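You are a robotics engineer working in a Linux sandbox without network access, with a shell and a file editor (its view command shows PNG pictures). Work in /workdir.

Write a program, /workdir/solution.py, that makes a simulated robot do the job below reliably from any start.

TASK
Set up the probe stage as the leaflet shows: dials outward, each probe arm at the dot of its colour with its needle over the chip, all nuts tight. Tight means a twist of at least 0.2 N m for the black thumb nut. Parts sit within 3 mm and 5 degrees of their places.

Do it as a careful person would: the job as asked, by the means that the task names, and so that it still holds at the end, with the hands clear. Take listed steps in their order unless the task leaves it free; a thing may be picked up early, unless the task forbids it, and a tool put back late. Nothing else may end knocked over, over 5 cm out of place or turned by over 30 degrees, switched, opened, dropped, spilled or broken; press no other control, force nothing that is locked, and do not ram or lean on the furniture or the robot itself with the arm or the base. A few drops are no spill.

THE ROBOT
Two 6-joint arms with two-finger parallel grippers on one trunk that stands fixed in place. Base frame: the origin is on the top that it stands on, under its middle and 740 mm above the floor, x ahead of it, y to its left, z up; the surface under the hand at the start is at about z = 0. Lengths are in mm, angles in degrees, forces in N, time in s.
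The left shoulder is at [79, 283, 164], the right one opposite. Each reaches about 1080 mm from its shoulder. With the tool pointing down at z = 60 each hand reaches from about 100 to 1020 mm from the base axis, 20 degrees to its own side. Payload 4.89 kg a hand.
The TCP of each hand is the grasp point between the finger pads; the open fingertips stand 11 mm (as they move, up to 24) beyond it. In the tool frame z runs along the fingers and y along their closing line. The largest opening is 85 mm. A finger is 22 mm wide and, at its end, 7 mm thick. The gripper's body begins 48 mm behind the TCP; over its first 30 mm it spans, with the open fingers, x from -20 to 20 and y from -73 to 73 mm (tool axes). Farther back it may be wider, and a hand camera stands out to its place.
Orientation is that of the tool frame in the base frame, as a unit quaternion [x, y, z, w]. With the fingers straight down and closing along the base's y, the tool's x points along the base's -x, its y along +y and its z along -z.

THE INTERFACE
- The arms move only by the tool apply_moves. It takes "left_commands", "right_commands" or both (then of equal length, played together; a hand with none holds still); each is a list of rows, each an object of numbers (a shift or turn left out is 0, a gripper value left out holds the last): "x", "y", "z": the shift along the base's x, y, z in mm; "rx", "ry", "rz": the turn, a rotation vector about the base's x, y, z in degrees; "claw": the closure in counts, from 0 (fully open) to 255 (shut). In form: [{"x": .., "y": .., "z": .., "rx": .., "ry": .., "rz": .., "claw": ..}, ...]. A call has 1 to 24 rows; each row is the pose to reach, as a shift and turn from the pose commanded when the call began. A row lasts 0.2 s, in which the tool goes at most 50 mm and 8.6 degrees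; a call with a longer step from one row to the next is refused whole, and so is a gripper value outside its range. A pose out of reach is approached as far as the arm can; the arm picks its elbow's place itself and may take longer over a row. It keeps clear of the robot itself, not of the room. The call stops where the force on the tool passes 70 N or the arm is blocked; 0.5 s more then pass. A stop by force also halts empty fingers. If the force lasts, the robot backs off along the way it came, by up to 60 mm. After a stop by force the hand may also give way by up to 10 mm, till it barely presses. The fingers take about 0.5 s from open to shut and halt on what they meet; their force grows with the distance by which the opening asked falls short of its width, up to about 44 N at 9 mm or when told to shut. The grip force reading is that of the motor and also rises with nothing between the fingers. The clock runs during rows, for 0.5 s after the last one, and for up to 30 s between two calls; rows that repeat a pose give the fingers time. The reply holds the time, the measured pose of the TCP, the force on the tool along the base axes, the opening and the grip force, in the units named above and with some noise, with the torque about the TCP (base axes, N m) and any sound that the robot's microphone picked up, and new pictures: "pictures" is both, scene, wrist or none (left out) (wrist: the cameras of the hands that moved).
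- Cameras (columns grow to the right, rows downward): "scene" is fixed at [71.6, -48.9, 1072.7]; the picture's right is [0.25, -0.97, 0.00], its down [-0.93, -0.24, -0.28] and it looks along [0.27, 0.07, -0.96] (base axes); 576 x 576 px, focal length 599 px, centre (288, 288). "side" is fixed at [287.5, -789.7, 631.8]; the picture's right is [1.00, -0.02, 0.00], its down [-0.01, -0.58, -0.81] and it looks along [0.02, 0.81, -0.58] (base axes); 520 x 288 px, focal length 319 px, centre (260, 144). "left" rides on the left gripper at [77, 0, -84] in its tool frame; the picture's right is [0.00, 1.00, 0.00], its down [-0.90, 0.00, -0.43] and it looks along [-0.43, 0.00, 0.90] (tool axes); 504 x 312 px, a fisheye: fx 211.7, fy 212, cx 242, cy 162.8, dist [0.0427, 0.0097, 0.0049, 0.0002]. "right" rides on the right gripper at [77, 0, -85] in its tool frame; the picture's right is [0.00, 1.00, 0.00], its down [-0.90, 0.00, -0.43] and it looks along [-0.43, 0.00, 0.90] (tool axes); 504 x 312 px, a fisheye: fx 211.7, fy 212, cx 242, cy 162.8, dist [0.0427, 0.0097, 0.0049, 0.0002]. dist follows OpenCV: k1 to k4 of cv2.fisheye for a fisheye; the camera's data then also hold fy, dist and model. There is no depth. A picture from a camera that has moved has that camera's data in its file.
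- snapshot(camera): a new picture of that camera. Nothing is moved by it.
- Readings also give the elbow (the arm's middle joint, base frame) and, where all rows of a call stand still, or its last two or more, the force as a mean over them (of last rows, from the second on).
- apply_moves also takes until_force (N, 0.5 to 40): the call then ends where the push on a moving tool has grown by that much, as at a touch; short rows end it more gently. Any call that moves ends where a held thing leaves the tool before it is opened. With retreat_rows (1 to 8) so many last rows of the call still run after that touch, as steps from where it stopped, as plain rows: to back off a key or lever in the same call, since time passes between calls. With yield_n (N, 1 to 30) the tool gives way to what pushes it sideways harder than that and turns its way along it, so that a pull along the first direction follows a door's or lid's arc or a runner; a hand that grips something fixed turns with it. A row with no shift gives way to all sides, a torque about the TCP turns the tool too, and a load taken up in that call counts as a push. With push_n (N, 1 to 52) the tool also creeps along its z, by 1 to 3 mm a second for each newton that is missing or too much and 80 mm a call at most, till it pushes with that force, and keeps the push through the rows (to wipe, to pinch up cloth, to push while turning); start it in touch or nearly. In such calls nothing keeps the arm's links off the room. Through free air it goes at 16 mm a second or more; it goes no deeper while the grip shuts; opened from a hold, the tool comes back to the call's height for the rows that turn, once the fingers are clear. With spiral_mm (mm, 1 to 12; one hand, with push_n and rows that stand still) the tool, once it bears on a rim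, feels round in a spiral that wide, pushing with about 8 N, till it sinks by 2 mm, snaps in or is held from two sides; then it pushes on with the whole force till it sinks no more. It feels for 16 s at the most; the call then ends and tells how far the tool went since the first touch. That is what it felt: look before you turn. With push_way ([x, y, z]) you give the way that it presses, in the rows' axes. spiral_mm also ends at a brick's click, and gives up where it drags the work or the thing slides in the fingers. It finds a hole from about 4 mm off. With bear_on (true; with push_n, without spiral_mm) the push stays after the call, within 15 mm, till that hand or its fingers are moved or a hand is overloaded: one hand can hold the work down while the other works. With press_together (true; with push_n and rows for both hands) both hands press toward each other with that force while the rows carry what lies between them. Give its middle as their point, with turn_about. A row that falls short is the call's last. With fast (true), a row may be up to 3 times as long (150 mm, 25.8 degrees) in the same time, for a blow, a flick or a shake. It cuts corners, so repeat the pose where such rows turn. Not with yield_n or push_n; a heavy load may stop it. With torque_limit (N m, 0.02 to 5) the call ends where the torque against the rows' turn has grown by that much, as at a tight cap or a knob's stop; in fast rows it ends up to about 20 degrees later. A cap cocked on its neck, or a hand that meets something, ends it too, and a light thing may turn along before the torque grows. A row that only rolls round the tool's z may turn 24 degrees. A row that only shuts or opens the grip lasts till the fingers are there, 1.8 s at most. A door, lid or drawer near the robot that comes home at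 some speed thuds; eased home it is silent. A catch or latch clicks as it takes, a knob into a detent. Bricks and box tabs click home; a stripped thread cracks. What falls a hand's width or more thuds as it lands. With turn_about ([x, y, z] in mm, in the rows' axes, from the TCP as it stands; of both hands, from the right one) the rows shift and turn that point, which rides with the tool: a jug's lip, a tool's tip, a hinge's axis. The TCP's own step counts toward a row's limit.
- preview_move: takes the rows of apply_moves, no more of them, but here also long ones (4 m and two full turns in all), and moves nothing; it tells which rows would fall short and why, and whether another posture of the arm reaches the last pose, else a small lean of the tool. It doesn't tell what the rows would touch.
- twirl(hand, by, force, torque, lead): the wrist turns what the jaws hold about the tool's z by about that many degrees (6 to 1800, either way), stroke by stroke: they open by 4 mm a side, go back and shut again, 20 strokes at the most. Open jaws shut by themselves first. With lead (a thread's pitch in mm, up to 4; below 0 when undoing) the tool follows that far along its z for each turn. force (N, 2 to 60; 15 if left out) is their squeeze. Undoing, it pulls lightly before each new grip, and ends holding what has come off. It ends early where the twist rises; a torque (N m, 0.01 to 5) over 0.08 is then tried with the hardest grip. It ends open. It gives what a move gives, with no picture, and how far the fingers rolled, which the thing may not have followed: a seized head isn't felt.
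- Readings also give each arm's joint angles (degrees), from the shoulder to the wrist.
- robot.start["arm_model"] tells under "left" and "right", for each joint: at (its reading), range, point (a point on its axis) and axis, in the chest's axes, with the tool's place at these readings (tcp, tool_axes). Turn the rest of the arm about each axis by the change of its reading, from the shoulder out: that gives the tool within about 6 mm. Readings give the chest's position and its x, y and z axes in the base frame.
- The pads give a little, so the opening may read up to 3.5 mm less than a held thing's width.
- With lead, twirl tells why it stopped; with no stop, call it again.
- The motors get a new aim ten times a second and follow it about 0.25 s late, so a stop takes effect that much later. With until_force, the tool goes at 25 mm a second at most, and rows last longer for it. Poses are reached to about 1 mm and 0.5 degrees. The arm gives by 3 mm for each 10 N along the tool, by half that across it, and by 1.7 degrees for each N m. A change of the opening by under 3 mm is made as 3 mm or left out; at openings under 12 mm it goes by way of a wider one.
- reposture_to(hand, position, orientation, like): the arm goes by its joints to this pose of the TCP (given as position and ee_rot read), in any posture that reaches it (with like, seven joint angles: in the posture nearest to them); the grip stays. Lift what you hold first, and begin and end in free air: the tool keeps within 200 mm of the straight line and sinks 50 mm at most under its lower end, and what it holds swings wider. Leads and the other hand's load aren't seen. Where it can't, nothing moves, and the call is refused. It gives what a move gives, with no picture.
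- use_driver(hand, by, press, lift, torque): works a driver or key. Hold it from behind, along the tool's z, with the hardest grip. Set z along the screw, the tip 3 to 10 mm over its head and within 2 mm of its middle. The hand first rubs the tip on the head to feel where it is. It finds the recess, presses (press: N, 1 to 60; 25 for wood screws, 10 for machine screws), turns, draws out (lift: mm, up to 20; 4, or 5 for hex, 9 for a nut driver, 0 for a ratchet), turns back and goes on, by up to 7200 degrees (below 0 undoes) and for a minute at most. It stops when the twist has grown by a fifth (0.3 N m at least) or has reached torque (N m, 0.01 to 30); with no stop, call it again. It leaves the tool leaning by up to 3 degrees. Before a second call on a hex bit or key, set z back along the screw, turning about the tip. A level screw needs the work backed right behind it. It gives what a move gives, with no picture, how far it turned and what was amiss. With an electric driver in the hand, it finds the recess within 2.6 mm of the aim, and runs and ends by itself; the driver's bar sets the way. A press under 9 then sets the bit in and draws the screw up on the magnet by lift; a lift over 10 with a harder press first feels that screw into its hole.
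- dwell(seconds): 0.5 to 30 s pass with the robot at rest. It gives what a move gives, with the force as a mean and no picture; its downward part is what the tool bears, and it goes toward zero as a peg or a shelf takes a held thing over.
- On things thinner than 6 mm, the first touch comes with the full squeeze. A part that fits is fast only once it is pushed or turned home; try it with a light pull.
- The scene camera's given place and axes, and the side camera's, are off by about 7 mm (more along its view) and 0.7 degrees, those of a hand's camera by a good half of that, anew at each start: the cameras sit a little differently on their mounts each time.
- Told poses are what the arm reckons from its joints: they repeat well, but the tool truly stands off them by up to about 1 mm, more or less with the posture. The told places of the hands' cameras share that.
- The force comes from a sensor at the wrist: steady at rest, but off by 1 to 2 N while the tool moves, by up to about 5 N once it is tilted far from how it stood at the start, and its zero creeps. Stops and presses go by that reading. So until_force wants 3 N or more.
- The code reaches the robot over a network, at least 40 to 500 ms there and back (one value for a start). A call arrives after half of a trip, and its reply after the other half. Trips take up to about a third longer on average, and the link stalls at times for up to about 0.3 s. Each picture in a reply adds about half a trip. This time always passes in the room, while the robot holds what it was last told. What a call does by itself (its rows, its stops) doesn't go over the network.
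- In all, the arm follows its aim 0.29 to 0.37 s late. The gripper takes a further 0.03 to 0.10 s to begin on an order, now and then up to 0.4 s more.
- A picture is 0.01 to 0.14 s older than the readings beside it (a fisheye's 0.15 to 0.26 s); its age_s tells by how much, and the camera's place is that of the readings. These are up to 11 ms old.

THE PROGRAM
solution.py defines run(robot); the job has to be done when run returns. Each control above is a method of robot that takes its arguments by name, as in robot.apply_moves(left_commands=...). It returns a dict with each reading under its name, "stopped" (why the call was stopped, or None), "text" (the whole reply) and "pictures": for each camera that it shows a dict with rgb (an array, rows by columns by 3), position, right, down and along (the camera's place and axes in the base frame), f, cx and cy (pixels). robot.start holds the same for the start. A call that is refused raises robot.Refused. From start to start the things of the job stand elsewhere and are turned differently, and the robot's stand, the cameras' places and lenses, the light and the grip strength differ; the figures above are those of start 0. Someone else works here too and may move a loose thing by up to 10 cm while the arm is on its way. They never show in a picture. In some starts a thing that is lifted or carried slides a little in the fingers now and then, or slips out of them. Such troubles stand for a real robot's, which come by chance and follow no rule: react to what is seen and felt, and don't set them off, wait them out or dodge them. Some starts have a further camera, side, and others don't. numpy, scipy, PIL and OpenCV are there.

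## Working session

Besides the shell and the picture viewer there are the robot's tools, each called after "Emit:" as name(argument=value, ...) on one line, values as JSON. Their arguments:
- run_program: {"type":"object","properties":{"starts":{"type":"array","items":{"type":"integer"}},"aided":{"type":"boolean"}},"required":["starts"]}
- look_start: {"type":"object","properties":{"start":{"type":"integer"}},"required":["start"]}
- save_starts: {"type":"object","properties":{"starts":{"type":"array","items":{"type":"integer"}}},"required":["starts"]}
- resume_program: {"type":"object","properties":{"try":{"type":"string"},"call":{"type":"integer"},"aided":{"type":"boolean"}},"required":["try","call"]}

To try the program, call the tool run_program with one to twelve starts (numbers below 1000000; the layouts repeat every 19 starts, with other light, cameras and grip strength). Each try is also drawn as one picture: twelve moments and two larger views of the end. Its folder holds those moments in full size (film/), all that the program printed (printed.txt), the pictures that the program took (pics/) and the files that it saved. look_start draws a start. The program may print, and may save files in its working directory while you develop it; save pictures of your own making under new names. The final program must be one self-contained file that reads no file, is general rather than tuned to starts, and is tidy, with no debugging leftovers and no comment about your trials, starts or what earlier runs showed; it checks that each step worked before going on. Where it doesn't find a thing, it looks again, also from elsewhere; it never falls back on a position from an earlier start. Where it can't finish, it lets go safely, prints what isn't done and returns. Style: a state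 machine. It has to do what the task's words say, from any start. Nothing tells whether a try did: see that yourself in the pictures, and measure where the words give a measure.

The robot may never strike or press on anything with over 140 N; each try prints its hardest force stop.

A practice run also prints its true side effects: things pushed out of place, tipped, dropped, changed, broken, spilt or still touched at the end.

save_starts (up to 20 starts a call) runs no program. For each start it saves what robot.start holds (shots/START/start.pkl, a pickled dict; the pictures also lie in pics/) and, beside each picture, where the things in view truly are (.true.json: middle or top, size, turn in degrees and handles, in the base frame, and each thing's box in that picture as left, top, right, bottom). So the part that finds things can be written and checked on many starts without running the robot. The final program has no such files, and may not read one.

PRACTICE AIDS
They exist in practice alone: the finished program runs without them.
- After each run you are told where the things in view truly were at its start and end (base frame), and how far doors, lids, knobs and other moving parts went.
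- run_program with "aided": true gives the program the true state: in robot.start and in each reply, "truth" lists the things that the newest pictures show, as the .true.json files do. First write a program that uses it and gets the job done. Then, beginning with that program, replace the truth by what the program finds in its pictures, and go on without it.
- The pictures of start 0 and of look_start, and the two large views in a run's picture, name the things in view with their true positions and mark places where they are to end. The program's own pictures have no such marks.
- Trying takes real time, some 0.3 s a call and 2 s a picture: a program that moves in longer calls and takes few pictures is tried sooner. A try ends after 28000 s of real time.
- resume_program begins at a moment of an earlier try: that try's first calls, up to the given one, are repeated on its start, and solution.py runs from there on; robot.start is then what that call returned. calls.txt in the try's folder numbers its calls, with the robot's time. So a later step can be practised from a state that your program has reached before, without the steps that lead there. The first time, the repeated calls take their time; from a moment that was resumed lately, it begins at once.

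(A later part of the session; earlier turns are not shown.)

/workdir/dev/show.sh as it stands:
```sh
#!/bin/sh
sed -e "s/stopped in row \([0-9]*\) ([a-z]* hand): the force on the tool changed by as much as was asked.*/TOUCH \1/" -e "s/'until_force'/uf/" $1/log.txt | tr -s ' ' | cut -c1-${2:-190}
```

Emit:
run_program(starts=[5,6,7,10,11,12,13,14,15,16,17,18], aided=true)

```text
start 5: the program ran to its end; ended at 1549 s after 622 calls; force stops 0; side effects: none; picture: runs/014_start5/film.png
truly, at the start (base frame, mm): brass chuck middle [344.0, 220.0, 16.0], turned 25.0 degrees; chip carrier middle [424.0, -332.0, 16.0], turned -168.0 degrees; probe positioner middle [74.0, -58.0, 17.0], turned 9.0 degrees; red probe arm middle [250.0, -223.0, 21.0], turned -90.0 degrees; probe positioner middle [83.0, -142.0, 17.0], turned 69.0 degrees; blue probe arm middle [130.0, 252.0, 10.0], turned -10.0 degrees; probe positioner middle [23.0, 274.0, 17.0], turned 145.0 degrees; yellow probe arm middle [174.0, -221.0, 21.0], turned -18.0 degrees; probe positioner middle [315.0, -192.0, 25.0], turned 149.0 degrees; green probe arm middle [250.0, 203.0, 21.0], turned 90.0 degrees; black thumb nut middle [79.0, -305.0, 7.0], turned 41.0 degrees; black thumb nut middle [332.0, 368.0, 15.0], turned -120.0 degrees; black thumb nut middle [264.0, -356.0, 15.0], turned -6.0 degrees; black thumb nut middle [194.0, 305.0, 15.0], turned -90.0 degrees; probe stage leaflet middle [612.0, -45.0, 133.0], turned -90.0 degrees; pink kit board middle [325.0, -10.0, 8.0], turned -90.0 degrees
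truly, at the end (base frame, mm): brass chuck middle [271.0, -10.0, 34.0], turned 21.0 degrees; chip carrier middle [271.0, -10.0, 46.0], turned -90.0 degrees; probe positioner middle [319.0, -85.0, 43.0], turned -58.0 degrees; red probe arm middle [300.0, 37.0, 60.0], turned 58.0 degrees; probe positioner middle [318.0, 66.0, 43.0], turned 58.0 degrees; blue probe arm middle [301.0, -57.0, 60.0], turned -58.0 degrees; probe positioner middle [224.0, 65.0, 43.0], turned 122.0 degrees; yellow probe arm middle [242.0, 36.0, 60.0], turned 122.0 degrees; probe positioner middle [225.0, -85.0, 43.0], turned -122.0 degrees; green probe arm middle [243.0, -56.0, 60.0], turned -122.0 degrees; black thumb nut middle [315.0, -79.0, 75.0], turned 26.0 degrees; black thumb nut middle [315.0, 60.0, 75.0], turned -141.0 degrees; black thumb nut middle [228.0, -79.0, 75.0], turned -21.0 degrees; black thumb nut middle [228.0, 60.0, 75.0], turned -125.0 degrees
check: the red probe arm at the red dot does not sit as it should
The probe stage is set up and all nuts are tight.
sim 1549 s, real 3940 s, 162 pictures

start 6: the program ran to its end; ended at 2053 s after 939 calls; force stops 0; side effects: none; picture: runs/014_start6/film.png
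truly, at the start (base frame, mm): brass chuck middle [420.0, 312.0, 16.0], turned 102.0 degrees; chip carrier middle [401.0, -248.0, 16.0], turned 81.0 degrees; probe positioner middle [79.0, 96.0, 17.0], turned -143.0 degrees; red probe arm middle [250.0, -123.0, 21.0], turned -90.0 degrees; probe positioner middle [314.0, -124.0, 25.0], turned 87.0 degrees; blue probe arm middle [170.0, 360.0, 15.0], turned 179.0 degrees; probe positioner middle [145.0, 301.0, 21.0], turned 118.0 degrees; yellow probe arm middle [197.0, -123.0, 21.0], turned -90.0 degrees; probe positioner middle [306.0, -197.0, 25.0], turned -90.0 degrees; green probe arm middle [287.0, 330.0, 14.0], turned -1.0 degrees; black thumb nut middle [72.0, -238.0, 7.0], turned 97.0 degrees; black thumb nut middle [322.0, 466.0, 15.0], turned 145.0 degrees; black thumb nut middle [245.0, -244.0, 15.0], turned 75.0 degrees; black thumb nut middle [184.0, 460.0, 15.0], turned -165.0 degrees; probe stage leaflet middle [592.0, 93.0, 133.0], turned -90.0 degrees; pink kit board middle [325.0, 90.0, 8.0], turned -90.0 degrees
truly, at the end (base frame, mm): brass chuck middle [272.0, 90.0, 34.0], turned 95.0 degrees; chip carrier middle [272.0, 90.0, 46.0], turned -89.0 degrees; probe positioner middle [225.0, 14.0, 43.0], turned -122.0 degrees; red probe arm middle [300.0, 136.0, 60.0], turned 58.0 degrees; probe positioner middle [318.0, 165.0, 43.0], turned 58.0 degrees; blue probe arm middle [301.0, 43.0, 60.0], turned -58.0 degrees; probe positioner middle [224.0, 164.0, 43.0], turned 122.0 degrees; yellow probe arm middle [242.0, 136.0, 60.0], turned 122.0 degrees; probe positioner middle [319.0, 15.0, 43.0], turned -58.0 degrees; green probe arm middle [243.0, 43.0, 60.0], turned -122.0 degrees; black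 thumb nut middle [315.0, 20.0, 75.0], turned 116.0 degrees; black thumb nut middle [315.0, 160.0, 75.0], turned 119.0 degrees; black thumb nut middle [228.0, 20.0, 75.0], turned 51.0 degrees; black thumb nut middle [228.0, 159.0, 75.0], turned -167.0 degrees; probe stage leaflet middle [593.0, 93.0, 133.0], turned -90.0 degrees; pink kit board middle [325.0, 90.0, 8.0], turned -90.0 degrees
check: the green probe arm at the green dot does not sit as it should
check: the green probe arm at the green dot does not sit as it should
check: the thumb nut at the blue dot does not sit as it should
The probe stage is set up and all nuts are tight.
sim 2053 s, real 4643 s, 224 pictures

start 7: the program ran to its end; ended at 1625 s after 718 calls; force stops 0; side effects: none; picture: runs/014_start7/film.png
truly, at the start (base frame, mm): brass chuck middle [436.0, 161.0, 16.0], turned 98.0 degrees; chip carrier middle [355.0, -431.0, 16.0], turned -167.0 degrees; probe positioner middle [74.0, -124.0, 17.0], turned 151.0 degrees; red probe arm middle [302.0, -310.0, 14.0], turned -48.0 degrees; probe positioner middle [227.0, -474.0, 25.0], turned -11.0 degrees; blue probe arm middle [92.0, 143.0, 6.0], turned 32.0 degrees; probe positioner middle [99.0, -47.0, 17.0], turned 37.0 degrees; yellow probe arm middle [201.0, -275.0, 14.0], turned -166.0 degrees; probe positioner middle [306.0, -396.0, 25.0], turned -90.0 degrees; green probe arm middle [250.0, 103.0, 21.0], turned 90.0 degrees; black thumb nut middle [157.0, -471.0, 10.0], turned -71.0 degrees; black thumb nut middle [256.0, 244.0, 15.0], turned -173.0 degrees; black thumb nut middle [257.0, -384.0, 15.0], turned -173.0 degrees; black thumb nut middle [173.0, 256.0, 15.0], turned -148.0 degrees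; probe stage leaflet middle [590.0, -110.0, 133.0], turned -90.0 degrees; pink kit board middle [325.0, -110.0, 8.0], turned -90.0 degrees
truly, at the end (base frame, mm): brass chuck middle [272.0, -110.0, 34.0], turned 99.0 degrees; chip carrier middle [272.0, -110.0, 46.0], turned -90.0 degrees; probe positioner middle [225.0, -34.0, 43.0], turned 122.0 degrees; red probe arm middle [300.0, -63.0, 60.0], turned 58.0 degrees; probe positioner middle [225.0, -185.0, 43.0], turned -122.0 degrees; blue probe arm middle [302.0, -156.0, 61.0], turned -58.0 degrees; probe positioner middle [319.0, -34.0, 43.0], turned 58.0 degrees; yellow probe arm middle [244.0, -62.0, 60.0], turned 122.0 degrees; probe positioner middle [319.0, -185.0, 43.0], turned -58.0 degrees; green probe arm middle [243.0, -156.0, 60.0], turned -121.0 degrees; black thumb nut middle [156.0, -471.0, 10.0], turned -71.0 degrees; black thumb nut middle [229.0, -40.0, 75.0], turned 158.0 degrees; black thumb nut middle [229.0, -179.0, 75.0], turned 157.0 degrees; black thumb nut middle [316.0, -40.0, 75.0], turned -169.0 degrees
inspect: the thumb nut is no longer there
inspect: the thumb nut is no longer there
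inspect: the thumb nut is no longer there
inspect: the thumb nut is no longer there
inspect: the thumb nut is no longer there
inspect: the thumb nut is no longer there
inspect: the thumb nut is no longer there
inspect: the thumb nut is no longer there
inspect: the thumb nut is no longer there
inspect: the thumb nut is no longer there
Not done: the thumb nut at the blue dot
sim 1624 s, real 3899 s, 181 pictures

start 10: the program ran to its end; ended at 1657 s after 712 calls; force stops 0; side effects: none; picture: runs/014_start10/film.png
truly, at the start (base frame, mm): brass chuck middle [372.0, 308.0, 16.0], turned 1.0 degrees; chip carrier middle [420.0, -323.0, 16.0], turned 126.0 degrees; probe positioner middle [73.0, 92.0, 17.0], turned -78.0 degrees; red probe arm middle [265.0, -281.0, 14.0], turned 179.0 degrees; probe positioner middle [86.0, -85.0, 17.0], turned 180.0 degrees; blue probe arm middle [150.0, 192.0, 10.0], turned 56.0 degrees; probe positioner middle [285.0, 316.0, 25.0], turned 45.0 degrees; yellow probe arm middle [130.0, -207.0, 6.0], turned -122.0 degrees; probe positioner middle [311.0, -350.0, 25.0], turned 21.0 degrees; green probe arm middle [250.0, 222.0, 25.0], turned -94.0 degrees; black thumb nut middle [210.0, -354.0, 15.0], turned 8.0 degrees; black thumb nut middle [180.0, 376.0, 12.0], turned 139.0 degrees; black thumb nut middle [251.0, -325.0, 15.0], turned -90.0 degrees; black thumb nut middle [69.0, 173.0, 7.0], turned 144.0 degrees; probe stage leaflet middle [600.0, 8.0, 133.0], turned -89.0 degrees; pink kit board middle [325.0, -10.0, 8.0], turned -90.0 degrees
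truly, at the end (base frame, mm): brass chuck middle [272.0, -9.0, 34.0], turned -13.0 degrees; chip carrier middle [272.0, -9.0, 46.0], turned -90.0 degrees; probe positioner middle [318.0, -84.0, 43.0], turned -58.0 degrees; red probe arm middle [300.0, 37.0, 60.0], turned 58.0 degrees; probe positioner middle [225.0, -85.0, 43.0], turned -122.0 degrees; blue probe arm middle [301.0, -56.0, 60.0], turned -58.0 degrees; probe positioner middle [224.0, 65.0, 43.0], turned 122.0 degrees; yellow probe arm middle [242.0, 37.0, 60.0], turned 122.0 degrees; probe positioner middle [318.0, 66.0, 43.0], turned 58.0 degrees; green probe arm middle [242.0, -56.0, 60.0], turned -121.0 degrees; black thumb nut middle [315.0, -79.0, 75.0], turned -14.0 degrees; black thumb nut middle [314.0, 60.0, 75.0], turned 103.0 degrees; black thumb nut middle [228.0, -80.0, 75.0], turned -104.0 degrees; black thumb nut middle [227.0, 60.0, 75.0], turned 110.0 degrees; probe stage leaflet middle [600.0, 8.0, 133.0], turned -89.0 degrees
grasp: the fingers did not close on the red probe arm as they should
The probe stage is set up and all nuts are tight.
sim 1658 s, real 4200 s, 173 pictures

start 11: the program ran to its end; ended at 1604 s after 666 calls; force stops 0; side effects: none; picture: runs/014_start11/film.png
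truly, at the start (base frame, mm): brass chuck middle [445.0, 330.0, 16.0], turned 154.0 degrees; chip carrier middle [392.0, -201.0, 16.0], turned -93.0 degrees; probe positioner middle [317.0, 472.0, 25.0], turned -118.0 degrees; red probe arm middle [250.0, -123.0, 21.0], turned -90.0 degrees; probe positioner middle [103.0, -20.0, 17.0], turned -104.0 degrees; blue probe arm middle [197.0, 303.0, 21.0], turned 90.0 degrees; probe positioner middle [27.0, 195.0, 17.0], turned 103.0 degrees; yellow probe arm middle [123.0, -135.0, 6.0], turned 48.0 degrees; probe positioner middle [181.0, -290.0, 25.0], turned -102.0 degrees; green probe arm middle [229.0, 313.0, 14.0], turned -89.0 degrees; black thumb nut middle [183.0, -208.0, 15.0], turned 114.0 degrees; black thumb nut middle [251.0, 405.0, 15.0], turned -90.0 degrees; black thumb nut middle [239.0, -280.0, 15.0], turned 62.0 degrees; black thumb nut middle [120.0, 324.0, 7.0], turned -5.0 degrees; probe stage leaflet middle [597.0, 108.0, 133.0], turned -91.0 degrees; pink kit board middle [325.0, 90.0, 8.0], turned -90.0 degrees
truly, at the end (base frame, mm): brass chuck middle [272.0, 89.0, 34.0], turned 166.0 degrees; chip carrier middle [272.0, 89.0, 46.0], turned -89.0 degrees; probe positioner middle [318.0, 165.0, 43.0], turned 58.0 degrees; red probe arm middle [300.0, 136.0, 60.0], turned 58.0 degrees; probe positioner middle [319.0, 14.0, 43.0], turned -58.0 degrees; blue probe arm middle [300.0, 43.0, 60.0], turned -58.0 degrees; probe positioner middle [224.0, 164.0, 43.0], turned 122.0 degrees; yellow probe arm middle [242.0, 136.0, 60.0], turned 122.0 degrees; probe positioner middle [225.0, 14.0, 43.0], turned -122.0 degrees; green probe arm middle [243.0, 42.0, 60.0], turned -122.0 degrees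; black thumb nut middle [229.0, 20.0, 75.0], turned 93.0 degrees; black thumb nut middle [315.0, 159.0, 75.0], turned -101.0 degrees; black thumb nut middle [316.0, 20.0, 75.0], turned 49.0 degrees; black thumb nut middle [228.0, 159.0, 75.0], turned -20.0 degrees; probe stage leaflet middle [597.0, 108.0, 133.0], turned -91.0 degrees; pink kit board middle [325.0, 90.0, 8.0], turned -90.0 degrees
The probe stage is set up and all nuts are tight.
sim 1604 s, real 4014 s, 162 pictures

start 12: the program ran to its end; ended at 1572 s after 674 calls; force stops 0; side effects: none; picture: runs/014_start12/film.png
truly, at the start (base frame, mm): brass chuck middle [452.0, 258.0, 16.0], turned -122.0 degrees; chip carrier middle [389.0, -336.0, 16.0], turned 1.0 degrees; probe positioner middle [109.0, -66.0, 17.0], turned -5.0 degrees; red probe arm middle [249.0, -269.0, 17.0], turned -90.0 degrees; probe positioner middle [107.0, -184.0, 17.0], turned -173.0 degrees; blue probe arm middle [158.0, 198.0, 8.0], turned 103.0 degrees; probe positioner middle [328.0, 344.0, 25.0], turned -78.0 degrees; yellow probe arm middle [197.0, -223.0, 21.0], turned -90.0 degrees; probe positioner middle [19.0, -158.0, 17.0], turned -163.0 degrees; green probe arm middle [300.0, 204.0, 14.0], turned -37.0 degrees; black thumb nut middle [168.0, -362.0, 15.0], turned -179.0 degrees; black thumb nut middle [213.0, 354.0, 15.0], turned 152.0 degrees; black thumb nut middle [252.0, -399.0, 9.0], turned 94.0 degrees; black thumb nut middle [155.0, 341.0, 9.0], turned 4.0 degrees; probe stage leaflet middle [625.0, 47.0, 133.0], turned -89.0 degrees; pink kit board middle [325.0, -10.0, 8.0], turned -90.0 degrees
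truly, at the end (base frame, mm): brass chuck middle [272.0, -10.0, 34.0], turned -113.0 degrees; chip carrier middle [272.0, -10.0, 46.0], turned -90.0 degrees; probe positioner middle [319.0, -86.0, 43.0], turned -57.0 degrees; red probe arm middle [300.0, 36.0, 60.0], turned 57.0 degrees; probe positioner middle [225.0, -86.0, 43.0], turned -122.0 degrees; blue probe arm middle [301.0, -57.0, 60.0], turned -57.0 degrees; probe positioner middle [318.0, 64.0, 43.0], turned 58.0 degrees; yellow probe arm middle [243.0, 35.0, 60.0], turned 123.0 degrees; probe positioner middle [225.0, 65.0, 43.0], turned 122.0 degrees; green probe arm middle [243.0, -57.0, 60.0], turned -122.0 degrees; black thumb nut middle [228.0, -80.0, 75.0], turned 168.0 degrees; black thumb nut middle [228.0, 59.0, 75.0], turned 147.0 degrees; black thumb nut middle [315.0, -80.0, 75.0], turned 89.0 degrees; black thumb nut middle [315.0, 59.0, 75.0], turned -18.0 degrees
The probe stage is set up and all nuts are tight.
sim 1572 s, real 3983 s, 166 pictures

start 13: the program ran to its end; ended at 1705 s after 684 calls; force stops 0; side effects: none; picture: runs/014_start13/film.png
truly, at the start (base frame, mm): brass chuck middle [451.0, 292.0, 16.0], turned -79.0 degrees; chip carrier middle [392.0, -323.0, 16.0], turned 31.0 degrees; probe positioner middle [312.0, 168.0, 25.0], turned 96.0 degrees; red probe arm middle [250.0, -223.0, 21.0], turned -90.0 degrees; probe positioner middle [302.0, -273.0, 25.0], turned 149.0 degrees; blue probe arm middle [138.0, 270.0, 6.0], turned -88.0 degrees; probe positioner middle [246.0, 317.0, 25.0], turned 60.0 degrees; yellow probe arm middle [197.0, -223.0, 21.0], turned -90.0 degrees; probe positioner middle [280.0, -378.0, 25.0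], turned -144.0 degrees; green probe arm middle [250.0, 203.0, 21.0], turned 90.0 degrees; black thumb nut middle [50.0, -160.0, 7.0], turned -165.0 degrees; black thumb nut middle [308.0, 344.0, 15.0], turned 23.0 degrees; black thumb nut middle [219.0, -346.0, 15.0], turned 168.0 degrees; black thumb nut middle [68.0, 237.0, 7.0], turned 150.0 degrees; probe stage leaflet middle [607.0, -5.0, 133.0], turned -89.0 degrees; pink kit board middle [325.0, -10.0, 8.0], turned -90.0 degrees
truly, at the end (base frame, mm): brass chuck middle [272.0, -10.0, 34.0], turned -87.0 degrees; chip carrier middle [272.0, -10.0, 46.0], turned -90.0 degrees; probe positioner middle [318.0, 66.0, 43.0], turned 58.0 degrees; red probe arm middle [301.0, 37.0, 60.0], turned 59.0 degrees; probe positioner middle [320.0, -84.0, 43.0], turned -57.0 degrees; blue probe arm middle [301.0, -56.0, 60.0], turned -56.0 degrees; probe positioner middle [224.0, 65.0, 43.0], turned 123.0 degrees; yellow probe arm middle [242.0, 36.0, 60.0], turned 123.0 degrees; probe positioner middle [226.0, -86.0, 43.0], turned -121.0 degrees; green probe arm middle [244.0, -57.0, 60.0], turned -122.0 degrees; black thumb nut middle [229.0, -80.0, 75.0], turned -175.0 degrees; black thumb nut middle [314.0, 60.0, 75.0], turned 3.0 degrees; black thumb nut middle [316.0, -79.0, 75.0], turned 157.0 degrees; black thumb nut middle [228.0, 59.0, 75.0], turned 136.0 degrees; probe stage leaflet middle [607.0, -5.0, 133.0], turned -89.0 degrees
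grasp: stopped in row 5 (right hand): the held thing left the tool; the commanded pose is now the measured one
inspect: the positioner is no longer there
The probe stage is set up and all nuts are tight.
sim 1705 s, real 4115 s, 171 pictures

start 14: the program ran to its end; ended at 639 s after 354 calls; force stops 0; side effects: none; picture: runs/014_start14/film.png
truly, at the start (base frame, mm): brass chuck middle [464.0, 259.0, 16.0], turned -29.0 degrees; chip carrier middle [423.0, -306.0, 16.0], turned 154.0 degrees; probe positioner middle [306.0, 187.0, 25.0], turned 90.0 degrees; red probe arm middle [250.0, -223.0, 21.0], turned -90.0 degrees; probe positioner middle [38.0, -163.0, 17.0], turned 134.0 degrees; blue probe arm middle [146.0, 184.0, 10.0], turned 139.0 degrees; probe positioner middle [221.0, 384.0, 22.0], turned 151.0 degrees; yellow probe arm middle [197.0, -223.0, 21.0], turned -90.0 degrees; probe positioner middle [269.0, -387.0, 25.0], turned -160.0 degrees; green probe arm middle [253.0, 209.0, 22.0], turned -119.0 degrees; black thumb nut middle [119.0, -236.0, 7.0], turned -84.0 degrees; black thumb nut middle [302.0, 289.0, 15.0], turned -147.0 degrees; black thumb nut middle [310.0, -305.0, 15.0], turned -136.0 degrees; black thumb nut middle [228.0, 316.0, 15.0], turned -34.0 degrees; probe stage leaflet middle [613.0, -22.0, 133.0], turned -90.0 degrees; pink kit board middle [325.0, -10.0, 8.0], turned -90.0 degrees
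truly, at the end (base frame, mm): brass chuck middle [273.0, -10.0, 34.0], turned -22.0 degrees; chip carrier middle [283.0, -26.0, 50.0], turned -85.0 degrees; probe positioner middle [306.0, 186.0, 25.0], turned 90.0 degrees; red probe arm middle [250.0, -223.0, 21.0], turned -90.0 degrees; probe positioner middle [38.0, -163.0, 17.0], turned 134.0 degrees; blue probe arm middle [146.0, 184.0, 10.0], turned 139.0 degrees; probe positioner middle [221.0, 384.0, 22.0], turned 151.0 degrees; yellow probe arm middle [197.0, -223.0, 21.0], turned -90.0 degrees; probe positioner middle [269.0, -387.0, 25.0], turned -160.0 degrees; green probe arm middle [253.0, 209.0, 22.0], turned -119.0 degrees; black thumb nut middle [119.0, -236.0, 7.0], turned -84.0 degrees; black thumb nut middle [302.0, 289.0, 15.0], turned -147.0 degrees; black thumb nut middle [310.0, -305.0, 15.0], turned -136.0 degrees; black thumb nut middle [228.0, 316.0, 15.0], turned -34.0 degrees; probe stage leaflet middle [613.0, -22.0, 133.0], turned -90.0 degrees
carry: stopped in row 19 (right hand): the held thing left the tool; the commanded pose is now the measured one
Not done: the chip carrier, the positioner at the red dot, the positioner at the yellow dot, the positioner at the green dot, the positioner at the blue dot, the red probe arm at the red dot, the yellow probe arm at the yellow dot, the green probe arm at the green dot, the blue probe arm at the blue dot, the thumb nut at the red dot, the thumb nut at the yellow dot, the thumb nut at the green dot, the thumb nut at the blue dot
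sim 639 s, real 1212 s, 106 pictures

start 15: the program ran to its end; ended at 903 s after 1172 calls; force stops 0; side effects: none; picture: runs/014_start15/film.png
truly, at the start (base frame, mm): brass chuck middle [385.0, 225.0, 16.0], turned 16.0 degrees; chip carrier middle [459.0, -366.0, 16.0], turned -123.0 degrees; probe positioner middle [24.0, -108.0, 17.0], turned -141.0 degrees; red probe arm middle [236.0, -317.0, 14.0], turned -124.0 degrees; probe positioner middle [317.0, -352.0, 25.0], turned -89.0 degrees; blue probe arm middle [138.0, 104.0, 6.0], turned -104.0 degrees; probe positioner middle [148.0, 200.0, 17.0], turned -95.0 degrees; yellow probe arm middle [104.0, -313.0, 6.0], turned -32.0 degrees; probe positioner middle [230.0, -454.0, 25.0], turned -75.0 degrees; green probe arm middle [302.0, 84.0, 14.0], turned 87.0 degrees; black thumb nut middle [167.0, -479.0, 15.0], turned 137.0 degrees; black thumb nut middle [228.0, 187.0, 15.0], turned -124.0 degrees; black thumb nut middle [281.0, -475.0, 15.0], turned -164.0 degrees; black thumb nut middle [89.0, 221.0, 7.0], turned -177.0 degrees; probe stage leaflet middle [605.0, -32.0, 133.0], turned -91.0 degrees; pink kit board middle [325.0, -110.0, 8.0], turned -90.0 degrees
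truly, at the end (base frame, mm): brass chuck middle [273.0, -110.0, 34.0], turned 8.0 degrees; chip carrier middle [273.0, -110.0, 46.0], turned -90.0 degrees; probe positioner middle [226.0, -35.0, 43.0], turned 122.0 degrees; red probe arm middle [301.0, -64.0, 61.0], turned 59.0 degrees; probe positioner middle [320.0, -185.0, 43.0], turned -58.0 degrees; blue probe arm middle [302.0, -157.0, 61.0], turned -57.0 degrees; probe positioner middle [319.0, -35.0, 43.0], turned 58.0 degrees; yellow probe arm middle [104.0, -313.0, 6.0], turned -32.0 degrees; probe positioner middle [226.0, -185.0, 43.0], turned -122.0 degrees; green probe arm middle [244.0, -156.0, 61.0], turned -122.0 degrees; black thumb nut middle [167.0, -479.0, 15.0], turned 137.0 degrees; black thumb nut middle [228.0, 187.0, 15.0], turned -124.0 degrees; black thumb nut middle [281.0, -475.0, 15.0], turned -164.0 degrees; black thumb nut middle [89.0, 221.0, 7.0], turned -177.0 degrees
make_room: there is no way to take the yellow probe arm
make_room: there is no way to take the yellow probe arm
make_room: there is no way to take the yellow probe arm
make_room: there is no way to take the yellow probe arm
make_room: there is no way to take the yellow probe arm
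make_room: there is no way to take the yellow probe arm
Not done: the yellow probe arm at the yellow dot, the thumb nut at the red dot, the thumb nut at the yellow dot, the thumb nut at the green dot, the thumb nut at the blue dot
sim 903 s, real 2103 s, 100 pictures

start 16: the program ran to its end; ended at 1657 s after 678 calls; force stops 0; side effects: none; picture: runs/014_start16/film.png
truly, at the start (base frame, mm): brass chuck middle [373.0, 262.0, 16.0], turned 22.0 degrees; chip carrier middle [452.0, -287.0, 16.0], turned -173.0 degrees; probe positioner middle [84.0, 77.0, 17.0], turned 92.0 degrees; red probe arm middle [250.0, -223.0, 21.0], turned -90.0 degrees; probe positioner middle [82.0, -52.0, 17.0], turned -81.0 degrees; blue probe arm middle [197.0, 203.0, 21.0], turned 90.0 degrees; probe positioner middle [43.0, 155.0, 17.0], turned -102.0 degrees; yellow probe arm middle [118.0, -300.0, 6.0], turned -165.0 degrees; probe positioner middle [9.0, -132.0, 17.0], turned -157.0 degrees; green probe arm middle [250.0, 203.0, 21.0], turned 90.0 degrees; black thumb nut middle [178.0, -373.0, 15.0], turned -143.0 degrees; black thumb nut middle [289.0, 293.0, 15.0], turned -20.0 degrees; black thumb nut middle [299.0, -328.0, 15.0], turned -155.0 degrees; black thumb nut middle [190.0, 282.0, 15.0], turned -87.0 degrees; probe stage leaflet middle [590.0, 19.0, 133.0], turned -90.0 degrees; pink kit board middle [325.0, -10.0, 8.0], turned -90.0 degrees
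truly, at the end (base frame, mm): brass chuck middle [271.0, -11.0, 34.0], turned 26.0 degrees; chip carrier middle [270.0, -11.0, 46.0], turned -90.0 degrees; probe positioner middle [224.0, 65.0, 43.0], turned 123.0 degrees; red probe arm middle [300.0, 37.0, 60.0], turned 58.0 degrees; probe positioner middle [224.0, -86.0, 43.0], turned -122.0 degrees; blue probe arm middle [300.0, -56.0, 60.0], turned -58.0 degrees; probe positioner middle [318.0, -85.0, 43.0], turned -58.0 degrees; yellow probe arm middle [242.0, 36.0, 60.0], turned 123.0 degrees; probe positioner middle [318.0, 64.0, 43.0], turned 58.0 degrees; green probe arm middle [242.0, -56.0, 60.0], turned -122.0 degrees; black thumb nut middle [228.0, -80.0, 75.0], turned -171.0 degrees; black thumb nut middle [314.0, 59.0, 75.0], turned -34.0 degrees; black thumb nut middle [315.0, -80.0, 75.0], turned -177.0 degrees; black thumb nut middle [227.0, 59.0, 75.0], turned -120.0 degrees; probe stage leaflet middle [590.0, 19.0, 133.0], turned -90.0 degrees
make_room: there is no way to take the yellow probe arm
The probe stage is set up and all nuts are tight.
sim 1657 s, real 4174 s, 157 pictures

start 17: the program ran to its end; ended at 1542 s after 663 calls; force stops 0; side effects: none; picture: runs/014_start17/film.png
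truly, at the start (base frame, mm): brass chuck middle [375.0, 316.0, 16.0], turned -33.0 degrees; chip carrier middle [454.0, -264.0, 16.0], turned -164.0 degrees; probe positioner middle [328.0, 179.0, 25.0], turned -39.0 degrees; red probe arm middle [231.0, -234.0, 14.0], turned 88.0 degrees; probe positioner middle [290.0, -280.0, 25.0], turned 108.0 degrees; blue probe arm middle [145.0, 144.0, 6.0], turned -77.0 degrees; probe positioner middle [278.0, 350.0, 25.0], turned -16.0 degrees; yellow probe arm middle [155.0, -246.0, 10.0], turned -112.0 degrees; probe positioner middle [103.0, 21.0, 17.0], turned 170.0 degrees; green probe arm middle [250.0, 203.0, 21.0], turned 90.0 degrees; black thumb nut middle [179.0, -380.0, 15.0], turned -21.0 degrees; black thumb nut middle [231.0, 289.0, 15.0], turned -127.0 degrees; black thumb nut middle [294.0, -377.0, 15.0], turned 36.0 degrees; black thumb nut middle [59.0, 214.0, 7.0], turned 175.0 degrees; probe stage leaflet middle [608.0, 30.0, 133.0], turned -88.0 degrees; pink kit board middle [325.0, -10.0, 8.0], turned -90.0 degrees
truly, at the end (base frame, mm): brass chuck middle [272.0, -10.0, 34.0], turned -41.0 degrees; chip carrier middle [273.0, -11.0, 46.0], turned -90.0 degrees; probe positioner middle [319.0, 65.0, 43.0], turned 58.0 degrees; red probe arm middle [301.0, 36.0, 61.0], turned 57.0 degrees; probe positioner middle [225.0, -85.0, 43.0], turned -122.0 degrees; blue probe arm middle [300.0, -57.0, 60.0], turned -58.0 degrees; probe positioner middle [319.0, -85.0, 43.0], turned -58.0 degrees; yellow probe arm middle [242.0, 37.0, 60.0], turned 122.0 degrees; probe positioner middle [225.0, 65.0, 43.0], turned 122.0 degrees; green probe arm middle [242.0, -56.0, 60.0], turned -122.0 degrees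; black thumb nut middle [228.0, -80.0, 75.0], turned -45.0 degrees; black thumb nut middle [338.0, 41.0, 33.0], turned 135.0 degrees; black thumb nut middle [315.0, -80.0, 75.0], turned -26.0 degrees; black thumb nut middle [229.0, 60.0, 75.0], turned 163.0 degrees
grasp: the fingers did not close on the chip carrier as they should
inspect: the chip carrier is no longer there
check: the thumb nut at the red dot does not sit as it should
make_room: there is no way to take the thumb nut
make_room: there is no way to take the thumb nut
make_room: there is no way to take the thumb nut
make_room: there is no way to take the thumb nut
make_room: there is no way to take the thumb nut
make_room: there is no way to take the thumb nut
Not done: the thumb nut at the red dot
sim 1542 s, real 3729 s, 174 pictures

start 18: the program ran to its end; ended at 1500 s after 1472 calls; force stops 0; side effects: none; picture: runs/014_start18/film.png
truly, at the start (base frame, mm): brass chuck middle [377.0, 230.0, 16.0], turned -90.0 degrees; chip carrier middle [408.0, -324.0, 16.0], turned 31.0 degrees; probe positioner middle [104.0, 30.0, 17.0], turned -178.0 degrees; red probe arm middle [250.0, -223.0, 21.0], turned -90.0 degrees; probe positioner middle [110.0, -64.0, 17.0], turned 48.0 degrees; blue probe arm middle [80.0, 222.0, 6.0], turned 2.0 degrees; probe positioner middle [209.0, 335.0, 25.0], turned 91.0 degrees; yellow probe arm middle [197.0, -223.0, 21.0], turned -90.0 degrees; probe positioner middle [324.0, -340.0, 25.0], turned -121.0 degrees; green probe arm middle [266.0, 203.0, 14.0], turned -88.0 degrees; black thumb nut middle [155.0, -271.0, 9.0], turned 20.0 degrees; black thumb nut middle [257.0, 333.0, 15.0], turned -136.0 degrees; black thumb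 nut middle [244.0, -399.0, 9.0], turned 156.0 degrees; black thumb nut middle [104.0, 320.0, 7.0], turned 85.0 degrees; probe stage leaflet middle [599.0, -29.0, 133.0], turned -90.0 degrees
truly, at the end (base frame, mm): brass chuck middle [272.0, -10.0, 34.0], turned -99.0 degrees; chip carrier middle [272.0, -10.0, 46.0], turned -90.0 degrees; probe positioner middle [225.0, 65.0, 43.0], turned 123.0 degrees; red probe arm middle [301.0, 36.0, 61.0], turned 58.0 degrees; probe positioner middle [319.0, 65.0, 43.0], turned 58.0 degrees; blue probe arm middle [301.0, -56.0, 61.0], turned -58.0 degrees; probe positioner middle [225.0, -85.0, 43.0], turned -122.0 degrees; yellow probe arm middle [243.0, 37.0, 60.0], turned 122.0 degrees; probe positioner middle [319.0, -85.0, 43.0], turned -58.0 degrees; green probe arm middle [242.0, -56.0, 60.0], turned -122.0 degrees; black thumb nut middle [113.0, -185.0, 7.0], turned 127.0 degrees; black thumb nut middle [228.0, 60.0, 75.0], turned -158.0 degrees; black thumb nut middle [228.0, -79.0, 75.0], turned 130.0 degrees; black thumb nut middle [104.0, 321.0, 7.0], turned 85.0 degrees
carry: stopped in row 3 (left hand): the held thing left the tool; the commanded pose is now the measured one
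grasp: the hand fell short of its aim
grasp: the hand fell short of its aim
make_room: there is no way to take the thumb nut
grasp: the thumb nut is not where it was seen
carry: the thumb nut cannot be brought to its place as it is held
inspect: the thumb nut is no longer there
Not done: the thumb nut at the red dot, the thumb nut at the blue dot
sim 1500 s, real 3687 s, 151 pictures
```

```bash
cd /workdir; dev/show.sh runs/014_start15 330 | awk '/INSPECT yellow/{f=1} f' | head -40 | cut -c1-330 | awk 'NR<=4 || /refused/ && ++n<=9 || !/refused/'
```

```text
 582.1 INSPECT yellow probe arm #88
 586.4 apply l 13 {} [ 135.1 -308.6 82.2] F [ 1.1 0. -0.2] o 85.3 ['head pan, tilt: [-8.8, 66.5]']
 589.1 apply r 5 {} [-262.6 -644.8 369.9] F [ 0. -0.6 0.2] o 85.0 ['head pan, tilt: [-8.8, 66.5]']
 592.2 apply l 10 {} [ 165.7 -327. 142.4] F [-0.4 -0.2 0.4] o 85.3 ['head pan, tilt: [-8.8, 66.5]']
 592.2 seen in [88, 89] [ 125.5 -328. 0.2] yaw -31.5 tilt 0.0 sup 0.85 share 0.66 lead 83 | err [-1.5 -0.9 -1.3] yaw -31/-32 tilt 0/1
 592.2 APPROACH yellow probe arm #90
 592.2 MAKE_ROOM yellow probe arm #90
 594.9 apply l 1 {} [ 165.8 -327. 142.5] F [-0.7 0. 0.6] o 0.0 ['head pan, tilt: [-8.8, 66.5]']
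 594.9 preview refused left [ 165.8 -327. 142.5] [ 104.6 -261.9 38.5] other [-262.6 -644.8 369.9] left hand would fall short: row 12, 13 (row 12: the arm would meet the robot's body; short by 17.0 mm and 0.0 degrees; another posture of the arm reaches the last pose)
 594.9 preview refused left [ 165.8 -327. 142.5] [ 104.6 -261.9 38.5] other [-262.6 -644.8 369.9] left hand would fall short: row 16, 17 (row 16: the arm would meet the robot's body; short by 17.0 mm and 0.0 degrees; another posture of the arm reaches the last pose)
 594.9 preview refused left [ 165.8 -327. 142.5] [ 104.6 -261.9 38.5] other [-262.6 -644.8 369.9] left hand would fall short: row 12, 13 (row 12: the arm would meet the robot's body; short by 17.0 mm and 0.0 degrees; another posture of the arm reaches the last pose)
 594.9 preview refused left [ 165.8 -327. 142.5] [ 104.6 -261.9 38.5] other [-262.6 -644.8 369.9] left hand would fall short: row 16, 17 (row 16: the arm would meet the robot's body; short by 17.0 mm and 0.0 degrees; another posture of the arm reaches the last pose)
 602.1 apply l 24 {} [430.1 286.5 370. ] F [-0.4 0.4 0.7] o 0.0 ['head pan, tilt: [-8.8, 66.5]']
 602.1 preview refused left [430.1 286.5 370. ] [ 104.6 -261.9 38.5] other [-262.6 -644.8 369.9] left hand would fall short: row 22, 23 (row 22: the arm would meet the robot's body; short by 38.0 mm and 0.0 degrees; another posture of the arm reaches the last pose)
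 602.1 preview refused left [430.1 286.5 370. ] [ 104.6 -261.9 38.5] other [-262.6 -644.8 369.9] left hand would fall short: row 22, 23 (row 22: the arm would meet the robot's body; short by 38.0 mm and 0.0 degrees; another posture of the arm reaches the last pose)
 602.1 preview refused left [430.1 286.5 370. ] [ 104.6 -261.9 38.5] other [-262.6 -644.8 369.9] left hand would fall short: row 22, 23 (row 22: the arm would meet the robot's body; short by 38.0 mm and 0.0 degrees; another posture of the arm reaches the last pose)
 602.1 preview refused left [430.1 286.5 370. ] [ 104.6 -261.9 38.5] other [-262.6 -644.8 369.9] left hand would fall short: row 23 (row 23: the arm would meet the robot's body; short by 25.0 mm and 0.0 degrees; another posture of the arm reaches the last pose)
 605.2 apply r 1 {} [-262.6 -644.8 369.8] F [-0.4 -0.5 0.5] o 0.0 ['head pan, tilt: [-8.8, 66.5]']
 605.2 preview refused right [-262.6 -644.8 369.8] [ 104.6 -261.9 38.5] other [430. 286.3 370. ] right hand would fall short: row 23 (row 23: the arm would meet the robot's body; short by 25.0 mm and 0.0 degrees; another posture of the arm reaches the last pose)
 608.4 apply r 1 {} [-262.9 -645.7 369.8] F [-0.5 -0.1 0.2] o 0.0 ['head pan, tilt: [-8.8, 66.5]']
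 611.5 apply l 1 {} [430. 286.3 370. ] F [-0.2 0.1 0.6] o 0.0 ['head pan, tilt: [-8.8, 66.5]']
 614.5 apply l 1 {} [429.8 286.2 370. ] F [ 0. -0.1 1. ] o 0.0 ['head pan, tilt: [-8.8, 66.5]']
 617.1 apply l 1 {} [429.9 286.2 370. ] F [ 0.1 -0.2 1.2] o 0.0 ['head pan, tilt: [-8.8, 66.5]']
```

```bash
cd /workdir; dev/show.sh runs/014_start18 250 | awk '/held thing left/{f=1} f' | awk '/refused/{n++; if(n%40!=1) next} {print}' | grep -v "twirl\|misfit\|stage \[" | cut -c1-230 | head -90
```

```text
 610.9 apply l 10 {} [ 152.9 -267. 142.2] F [ 0.6 -0.8 0.2] o 0.0 stopped in row 3 (left hand): the held thing left the tool; the commanded pose is now the measured one 
 610.9 !! carry: stopped in row 3 (left hand): the held thing left the tool; the commanded pose is now the measured one
 610.9 RECOVER the thumb nut at the green dot #98
 612.0 apply l 1 {} [ 152.9 -267. 142.3] F [ 0.7 -0.8 0.1] o 40.0 
 612.0 SEARCH the thumb nut at the green dot #98
 617.5 missing {}
 617.5 INSPECT thumb nut #100
 623.9 seen in [100, 101] [ 245.4 -397.8 1.9] yaw -59.0 tilt 15.3 sup 0.75 share 0.88 lead 97 
 623.9 APPROACH thumb nut #102
 623.9 plan 1 left lean 0/15 yaw -90 tip [ 5.1 -3. 5.3] cost 5 slack 14
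 625.7 apply l 1 {} [ 245.4 -399.3 88.3] F [-0.2 0. 1. ] o 39.2 
 628.6 GRASP thumb nut #102
 628.6 hover #102 shift [-0.2 0.3 -0. ] yaw 0.0 sup 0.75 share 0.92 
 633.0 apply l 10 {uf: 6} [ 244.9 -404.9 28.6] F [ 0.1 -0.6 0.8] o 39.2 
 634.2 apply l 1 {} [ 244.9 -404.9 28.6] F [ 0.3 -0.3 0.7] o 25.2 
 635.9 CARRY thumb nut #103
 635.9 in hand #103 fit 0 shift [ 0. 1. -0.] turn [ 0. 0. -0.] sup 0.73 
 639.7 INSERT the thumb nut at the green dot #104
 639.7 in hand #104 fit 0 shift [-0.1 1.1 -0. ] turn [-0. 0.8 -0. ] sup 0.78 
 644.2 apply l 11 {uf: 7} [229. -79.4 101.9] F [ 0. -1.3 2. ] o 25.2 TOUCH 11
 644.2 lowered: off [-0.2 -0.3 -1.5] yaw 0.1 target [230.4 -79.7 75.3]
 645.4 apply l 1 {} [229. -79.4 101.9] F [ 0.3 -1.1 1.3] o 40.0 
 647.1 CHECK the thumb nut at the green dot #106
 650.9 seen in [105, 106] [229.6 -79.6 73.6] yaw -15.0 tilt 0.0 sup 0.76 share 0.66 lead 160 
 650.9 TIGHTEN the thumb nut at the green dot #107
 653.0 hover #107 shift [ 0.1 -0.1 -0. ] yaw -0.0 sup 0.73 share 0.66 
 655.8 apply l 9 {uf: 6} [229.6 -79.5 102.2] F [ 0.4 -0.3 0.4] o 40.0 
 816.7 apply l 1 {} [228.6 -79.1 95.6] F [ 0.4 -0.2 0.9] o 38.8 
 818.5 CHECK the thumb nut at the green dot #109
 822.1 seen in [108, 109] [229. -79.4 67.3] yaw -122.3 tilt 0.0 sup 0.62 share 0.39 lead 121 
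 822.1 INSPECT thumb nut #110
 831.4 seen in [110, 111] [257.6 332.9 8. ] yaw 178.4 tilt 0.0 sup 0.80 share 0.84 lead 131 
 831.4 APPROACH thumb nut #112
 831.4 plan 1 right lean 0/0 yaw 73 tip [0. 0. 4.] cost 0 slack 14
 833.4 apply r 1 {} [-261.8 -645. 370.2] F [0.4 0. 0.6] o 39.6 
 850.7 GRASP thumb nut #112
 850.7 hover #112 shift [-1. 0.2 -0. ] yaw -0.0 sup 0.77 share 0.83 
 854.9 apply r 10 {uf: 6} [257. 333.4 35.5] F [0.4 0.3 1. ] o 39.6 
 856.0 apply r 1 {} [257.1 333.4 35.5] F [0.7 0.1 1.2] o 25.6 
 857.8 CARRY thumb nut #113
 857.8 in hand #113 fit 0 shift [0.4 0.5 0.2] turn [-0.1 0.6 0. ] sup 0.81 
 861.3 INSERT the thumb nut at the yellow dot #114
 861.3 in hand #114 fit 0 shift [0.2 0.6 0.3] turn [-0.1 -0.9 -0. ] sup 0.81 
 865.8 apply r 11 {uf: 7} [229.1 60.8 101.5] F [0.3 0.1 0.6] o 25.2 TOUCH 11
 865.8 lowered: off [-0.1 0.2 -1.8] yaw 0.1 target [228.5 60.2 75.3]
 867.0 apply r 1 {} [229.1 60.8 101.5] F [-0.2 0.3 0.6] o 40.4 
 868.7 CHECK the thumb nut at the yellow dot #116
 873.0 seen in [115, 116] [228.4 59.8 74.4] yaw 178.8 tilt 0.0 sup 0.75 share 0.20 lead 154 
 873.0 TIGHTEN the thumb nut at the yellow dot #117
 875.2 hover #117 shift [ 0. -0.1 -0. ] yaw -0.0 sup 0.75 share 0.55 
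 878.1 apply r 9 {uf: 6} [228.5 59.6 103.1] F [ 0.5 -0.2 0.5] o 40.0 
1032.9 apply r 1 {} [228.7 59.4 96.1] F [-0.2 0.3 0.5] o 40.8 
1034.7 CHECK the thumb nut at the yellow dot #119
1038.2 seen in [118, 119] [227.5 59.4 68.5] yaw 120.8 tilt 0.0 sup 0.70 share 0.57 lead 126 
1038.2 INSPECT thumb nut #120
1049.8 seen in [120, 121] [103. 319.4 0.4] yaw -34.0 tilt 3.3 sup 0.70 share 0.95 lead 48 
1049.8 APPROACH thumb nut #122
1049.8 plan 2 left lean 42/45 yaw -64 tip [-4.1 2.4 9. ] cost 5 slack 14
1053.7 apply l 1 {} [ 25. 811.9 369.9] F [ 0.6 -0.2 0.6] o 39.2 
1058.1 preview refused left [ 25.2 811.8 370.1] [107.9 310. 74.8] other [ 429.4 -286. 369.6] left hand would fall short: row 24 (row 24: the arm would meet the robot's body; short by 40.0 mm and 0.0 degrees; no clear posture reach
1060.0 apply l 1 {} [ 25.2 811.8 370.1] F [ 0.6 -0.2 0.9] o 39.2 
1060.0 plan 2 right lean 27/30 yaw 116 tip [-4.9 2.8 7.5] cost 5 slack 14
1063.6 apply r 1 {} [ 429.6 -286. 369.6] F [-0.3 0.5 0.2] o 39.6 
1065.8 apply r 1 {} [ 430.6 -286.3 370. ] F [-0.2 0.2 0.5] o 39.6 
1065.8 plan 2 right lean 42/45 yaw -64 tip [-4.1 2.4 9. ] cost 5 slack 14
1069.2 apply r 1 {} [ 430.8 -286.2 370.1] F [-0.3 0.5 0.5] o 39.6 
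1071.3 apply r 1 {} [ 430. -286.6 370.1] F [-0.4 0.6 0.7] o 39.6 
1071.3 plan 2 left lean 42/45 yaw -79 tip [-3.3 3.3 9. ] cost 5 slack 14
1074.9 apply l 1 {} [ 25.2 811.8 370.1] F [ 0.4 -0.2 0.6] o 39.2 
1083.8 GRASP thumb nut #122
1083.8 hover #122 shift [ 1.3 -0.3 0. ] yaw 0.0 sup 0.83 share 0.21 
1087.9 apply l 10 {uf: 6} [105.8 308.7 26.9] F [ 0.5 1.5 -0.5] o 39.2 
1089.1 apply l 1 {} [105.9 308.6 27. ] F [0.8 1.3 0.4] o 26.0 
1090.3 apply l 5 {} [106. 308.6 40.3] F [ 0.5 2. -1.1] o 26.0 ["left hand out of reach, approached as far as the arm can: row 2 (row 2: the arm would meet the robot's body; short by 6.0 mm and 0.0 degrees)"]
1090.3 !! grasp: the hand fell short of its aim
1090.3 RECOVER thumb nut #123
1090.3 preview refused left [106. 308.6 40.3] [406.2 298.1 33.8] other [ 430. -286.6 370.1] left hand would fall short: row 1, 2, 3, 4, 5, 6, 7, 8, 9, 10, 11 (row 1: the arm would meet the robot's body; short by 27.0 mm and 0.0 de
1090.3 preview refused left [106. 308.6 40.3] [452.1 454.8 370. ] other [ 430. -286.6 370.1] left hand would fall short: row 1, 2, 3, 4, 5, 6, 7, 8, 9, 10, 11, 12, 13, 14, 15, 16, 17, 18, 19, 20, 21, 22, 23, 24 (row 1: the arm wou
1090.3 preview refused left [106. 308.6 40.3] [105.9 308.6 27. ] other [ 430. -286.6 370.1] left hand would fall short: row 1, 2, 3, 4, 5 (row 1: the arm would meet the robot's body; short by 27.0 mm and 0.0 degrees; another postu
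1116.2 apply l 14 {uf: 4} [105.8 308.6 27.1] F [0.3 2.1 0.6] o 26.0 TOUCH 13
1116.2 lowered: off [-0.2 0. 0.1] yaw 0.0 target [104. 318.9 0.5]
1117.4 apply l 1 {} [105.7 308.6 27. ] F [0.3 1.8 0. ] o 39.6 
1121.5 apply l 4 {uf: 15} [116.3 252.9 90.9] F [ 0.1 2.1 -0.3] o 39.6 
1121.5 INSPECT thumb nut #123
1138.3 seen in [123, 124] [102.9 320.3 0.3] yaw -32.8 tilt 0.0 sup 0.77 share 0.83 lead 91 
1138.3 APPROACH thumb nut #125
1138.3 plan 1 right lean 15/15 yaw 102 tip [-0.9 0.9 4. ] cost 0 slack 14
1141.1 apply r 1 {} [ 83.3 284.4 144.4] F [ 0.3 0.6 -0.3] o 40.0 
1146.1 plan 2 left lean 45/45 yaw -78 tip [-3.3 3.3 9. ] cost 5 slack 14
1150.6 apply l 1 {} [-262.1 645.3 369.7] F [0.4 0.1 0.6] o 39.6 
```

```bash
cd /workdir; cat dev/probe_check.py dev/pc_load.py; ls runs/012_start0 runs/013_start3
```

```text
import pickle, re, time
def run(robot):
    cell = Cell(robot); L, R = cell.arms['left'], cell.arms['right']
    rng = np.random.default_rng(int(abs(L.pose[:3, 3]).sum() * 10)); out = []
    for arm in (L, R):
        arm.move(steps(arm.pose, shifted(arm.pose, (345 - arm.pose[2, 3]) * Z))); arm.withdraw(); arm.set_opening(40)
    arm = (L, R)[rng.integers(2)]; other = arm.other; s = SIDE[arm.hand]
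    plan = [(m, f, st, n, o, c) for m, f, st, n in (('other', 55, (260, -120, 230), 110), ('own', 85, (360, 300, 230), 110)) for o, c in ((85.2, None), (85.2, 20), (14, None))]
    for mode, facing, stage, n, opening, claw in plan:
        arm.set_opening(opening)
        ok = other.go_aside(other.park_pose(-s * facing))
        T0 = tool_pose((stage[0], s * stage[1], stage[2]), -s * (60 if mode != 'own' else 0))
        ok2 = arm.go_aside(T0); print(mode, facing, ok, ok2)
        if not ok2: continue
        centre = {'other': other.linkage.base, 'own': arm.linkage.base, 'mast': np.zeros(3)}[mode] * [1, 1, 0]
        done = tries = 0; here = arm.pose; oth = other.posture(other.pose)
        while done < n and tries < 6000:
            tries += 1
            way_in = turn(Z, rng.uniform(-115, 115) if mode != 'other' else s * rng.uniform(-40, 130)) @ X
            lean = turn(turn(Z, rng.uniform(0, 360)) @ X, rng.choice([0, rng.uniform(0, 55), rng.uniform(0, 55)]))
            Rm = lean @ tool_pose((0, 0, 0), rng.uniform(0, 360))[:3, :3]; z = rng.choice([rng.uniform(20, 45), rng.uniform(20, 130)])
            line_ = [pose(centre + r * way_in + z * Z, Rm) for r in np.arange(330, 50, -7.0)]
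            ps = [arm.posture(T) for T in line_]
            def gap(p): return min(p.gap(oth), p.own_gap, (MAST.distance(p.spheres[Posture.SHOULDER:, :3]) - p.spheres[Posture.SHOULDER:, 3]).min())
            good = [bool(p) and arm.linkage.within_range(p.joints, 5) and p.joints[2] < 163 and 20 < p.joints[4] < 160 for p in ps]
            k = good.index(False) if False in good else len(good)
            gaps = [gap(p) for p in ps[:k]]
            if not gaps or gaps[0] < 72 or min(gaps) > 12: continue
            i = next(j for j, g in enumerate(gaps) if g < 80); i = max(i - 1, 0)
            rows = line_[i:min(k, i + 16)]
            above = shifted(rows[0], (230 - z) * Z)
            if not arm.posture(above): continue
            lead = next((w for w in arm.sweeps(here, above) if all(arm.posture(T) and gap(arm.posture(T)) > 55 for T in w[::2])), None)
            if not lead: continue
            lead = [lead[j] for j in sorted(set(np.linspace(0, len(lead) - 1, 7).round().astype(int)))]
            try: text = robot.preview_move(**arm.rows(lead + rows, claw))['text']
            except robot.Refused as e: text = 'REFUSED ' + str(e)
            out.append(dict(mode=mode, opening=opening, claw=claw, hand=arm.hand, other=other.pose, rows=lead + rows, lead=len(lead), text=text)); done += 1
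    pickle.dump((robot.start['arm_model'], out), open('probe.pkl', 'wb')); print(len(out))
import re
D=[]
for f in sorted(glob.glob('/workdir/runs/01[23]_start*/probe.pkl')):
    model,out=pickle.load(open(f,'rb')); LK={h:Linkage(h,model[h],np.array([0,0,164.])) for h in HANDS}
    for o in out:
        m=re.search(r'short: row ([\d, ]*)\(row \d+: (.*?); short by ([\d.]+) mm and ([\d.]+)',o['text'])
        o['first']=int(m[1].split(',')[0])-1 if m else None; o['why']=m[2] if m else o['text'][:30]; o['short']=float(m[3]) if m else 0
        D.append(o)
def post(h,T): return Posture(T,*LK[h].solve(T))
runs/012_start0:
calls.txt
film
film.png
pics
printed.txt
probe.pkl
solution.py

runs/013_start3:
calls.txt
film
film.png
pics
printed.txt
probe.pkl
solution.py
```

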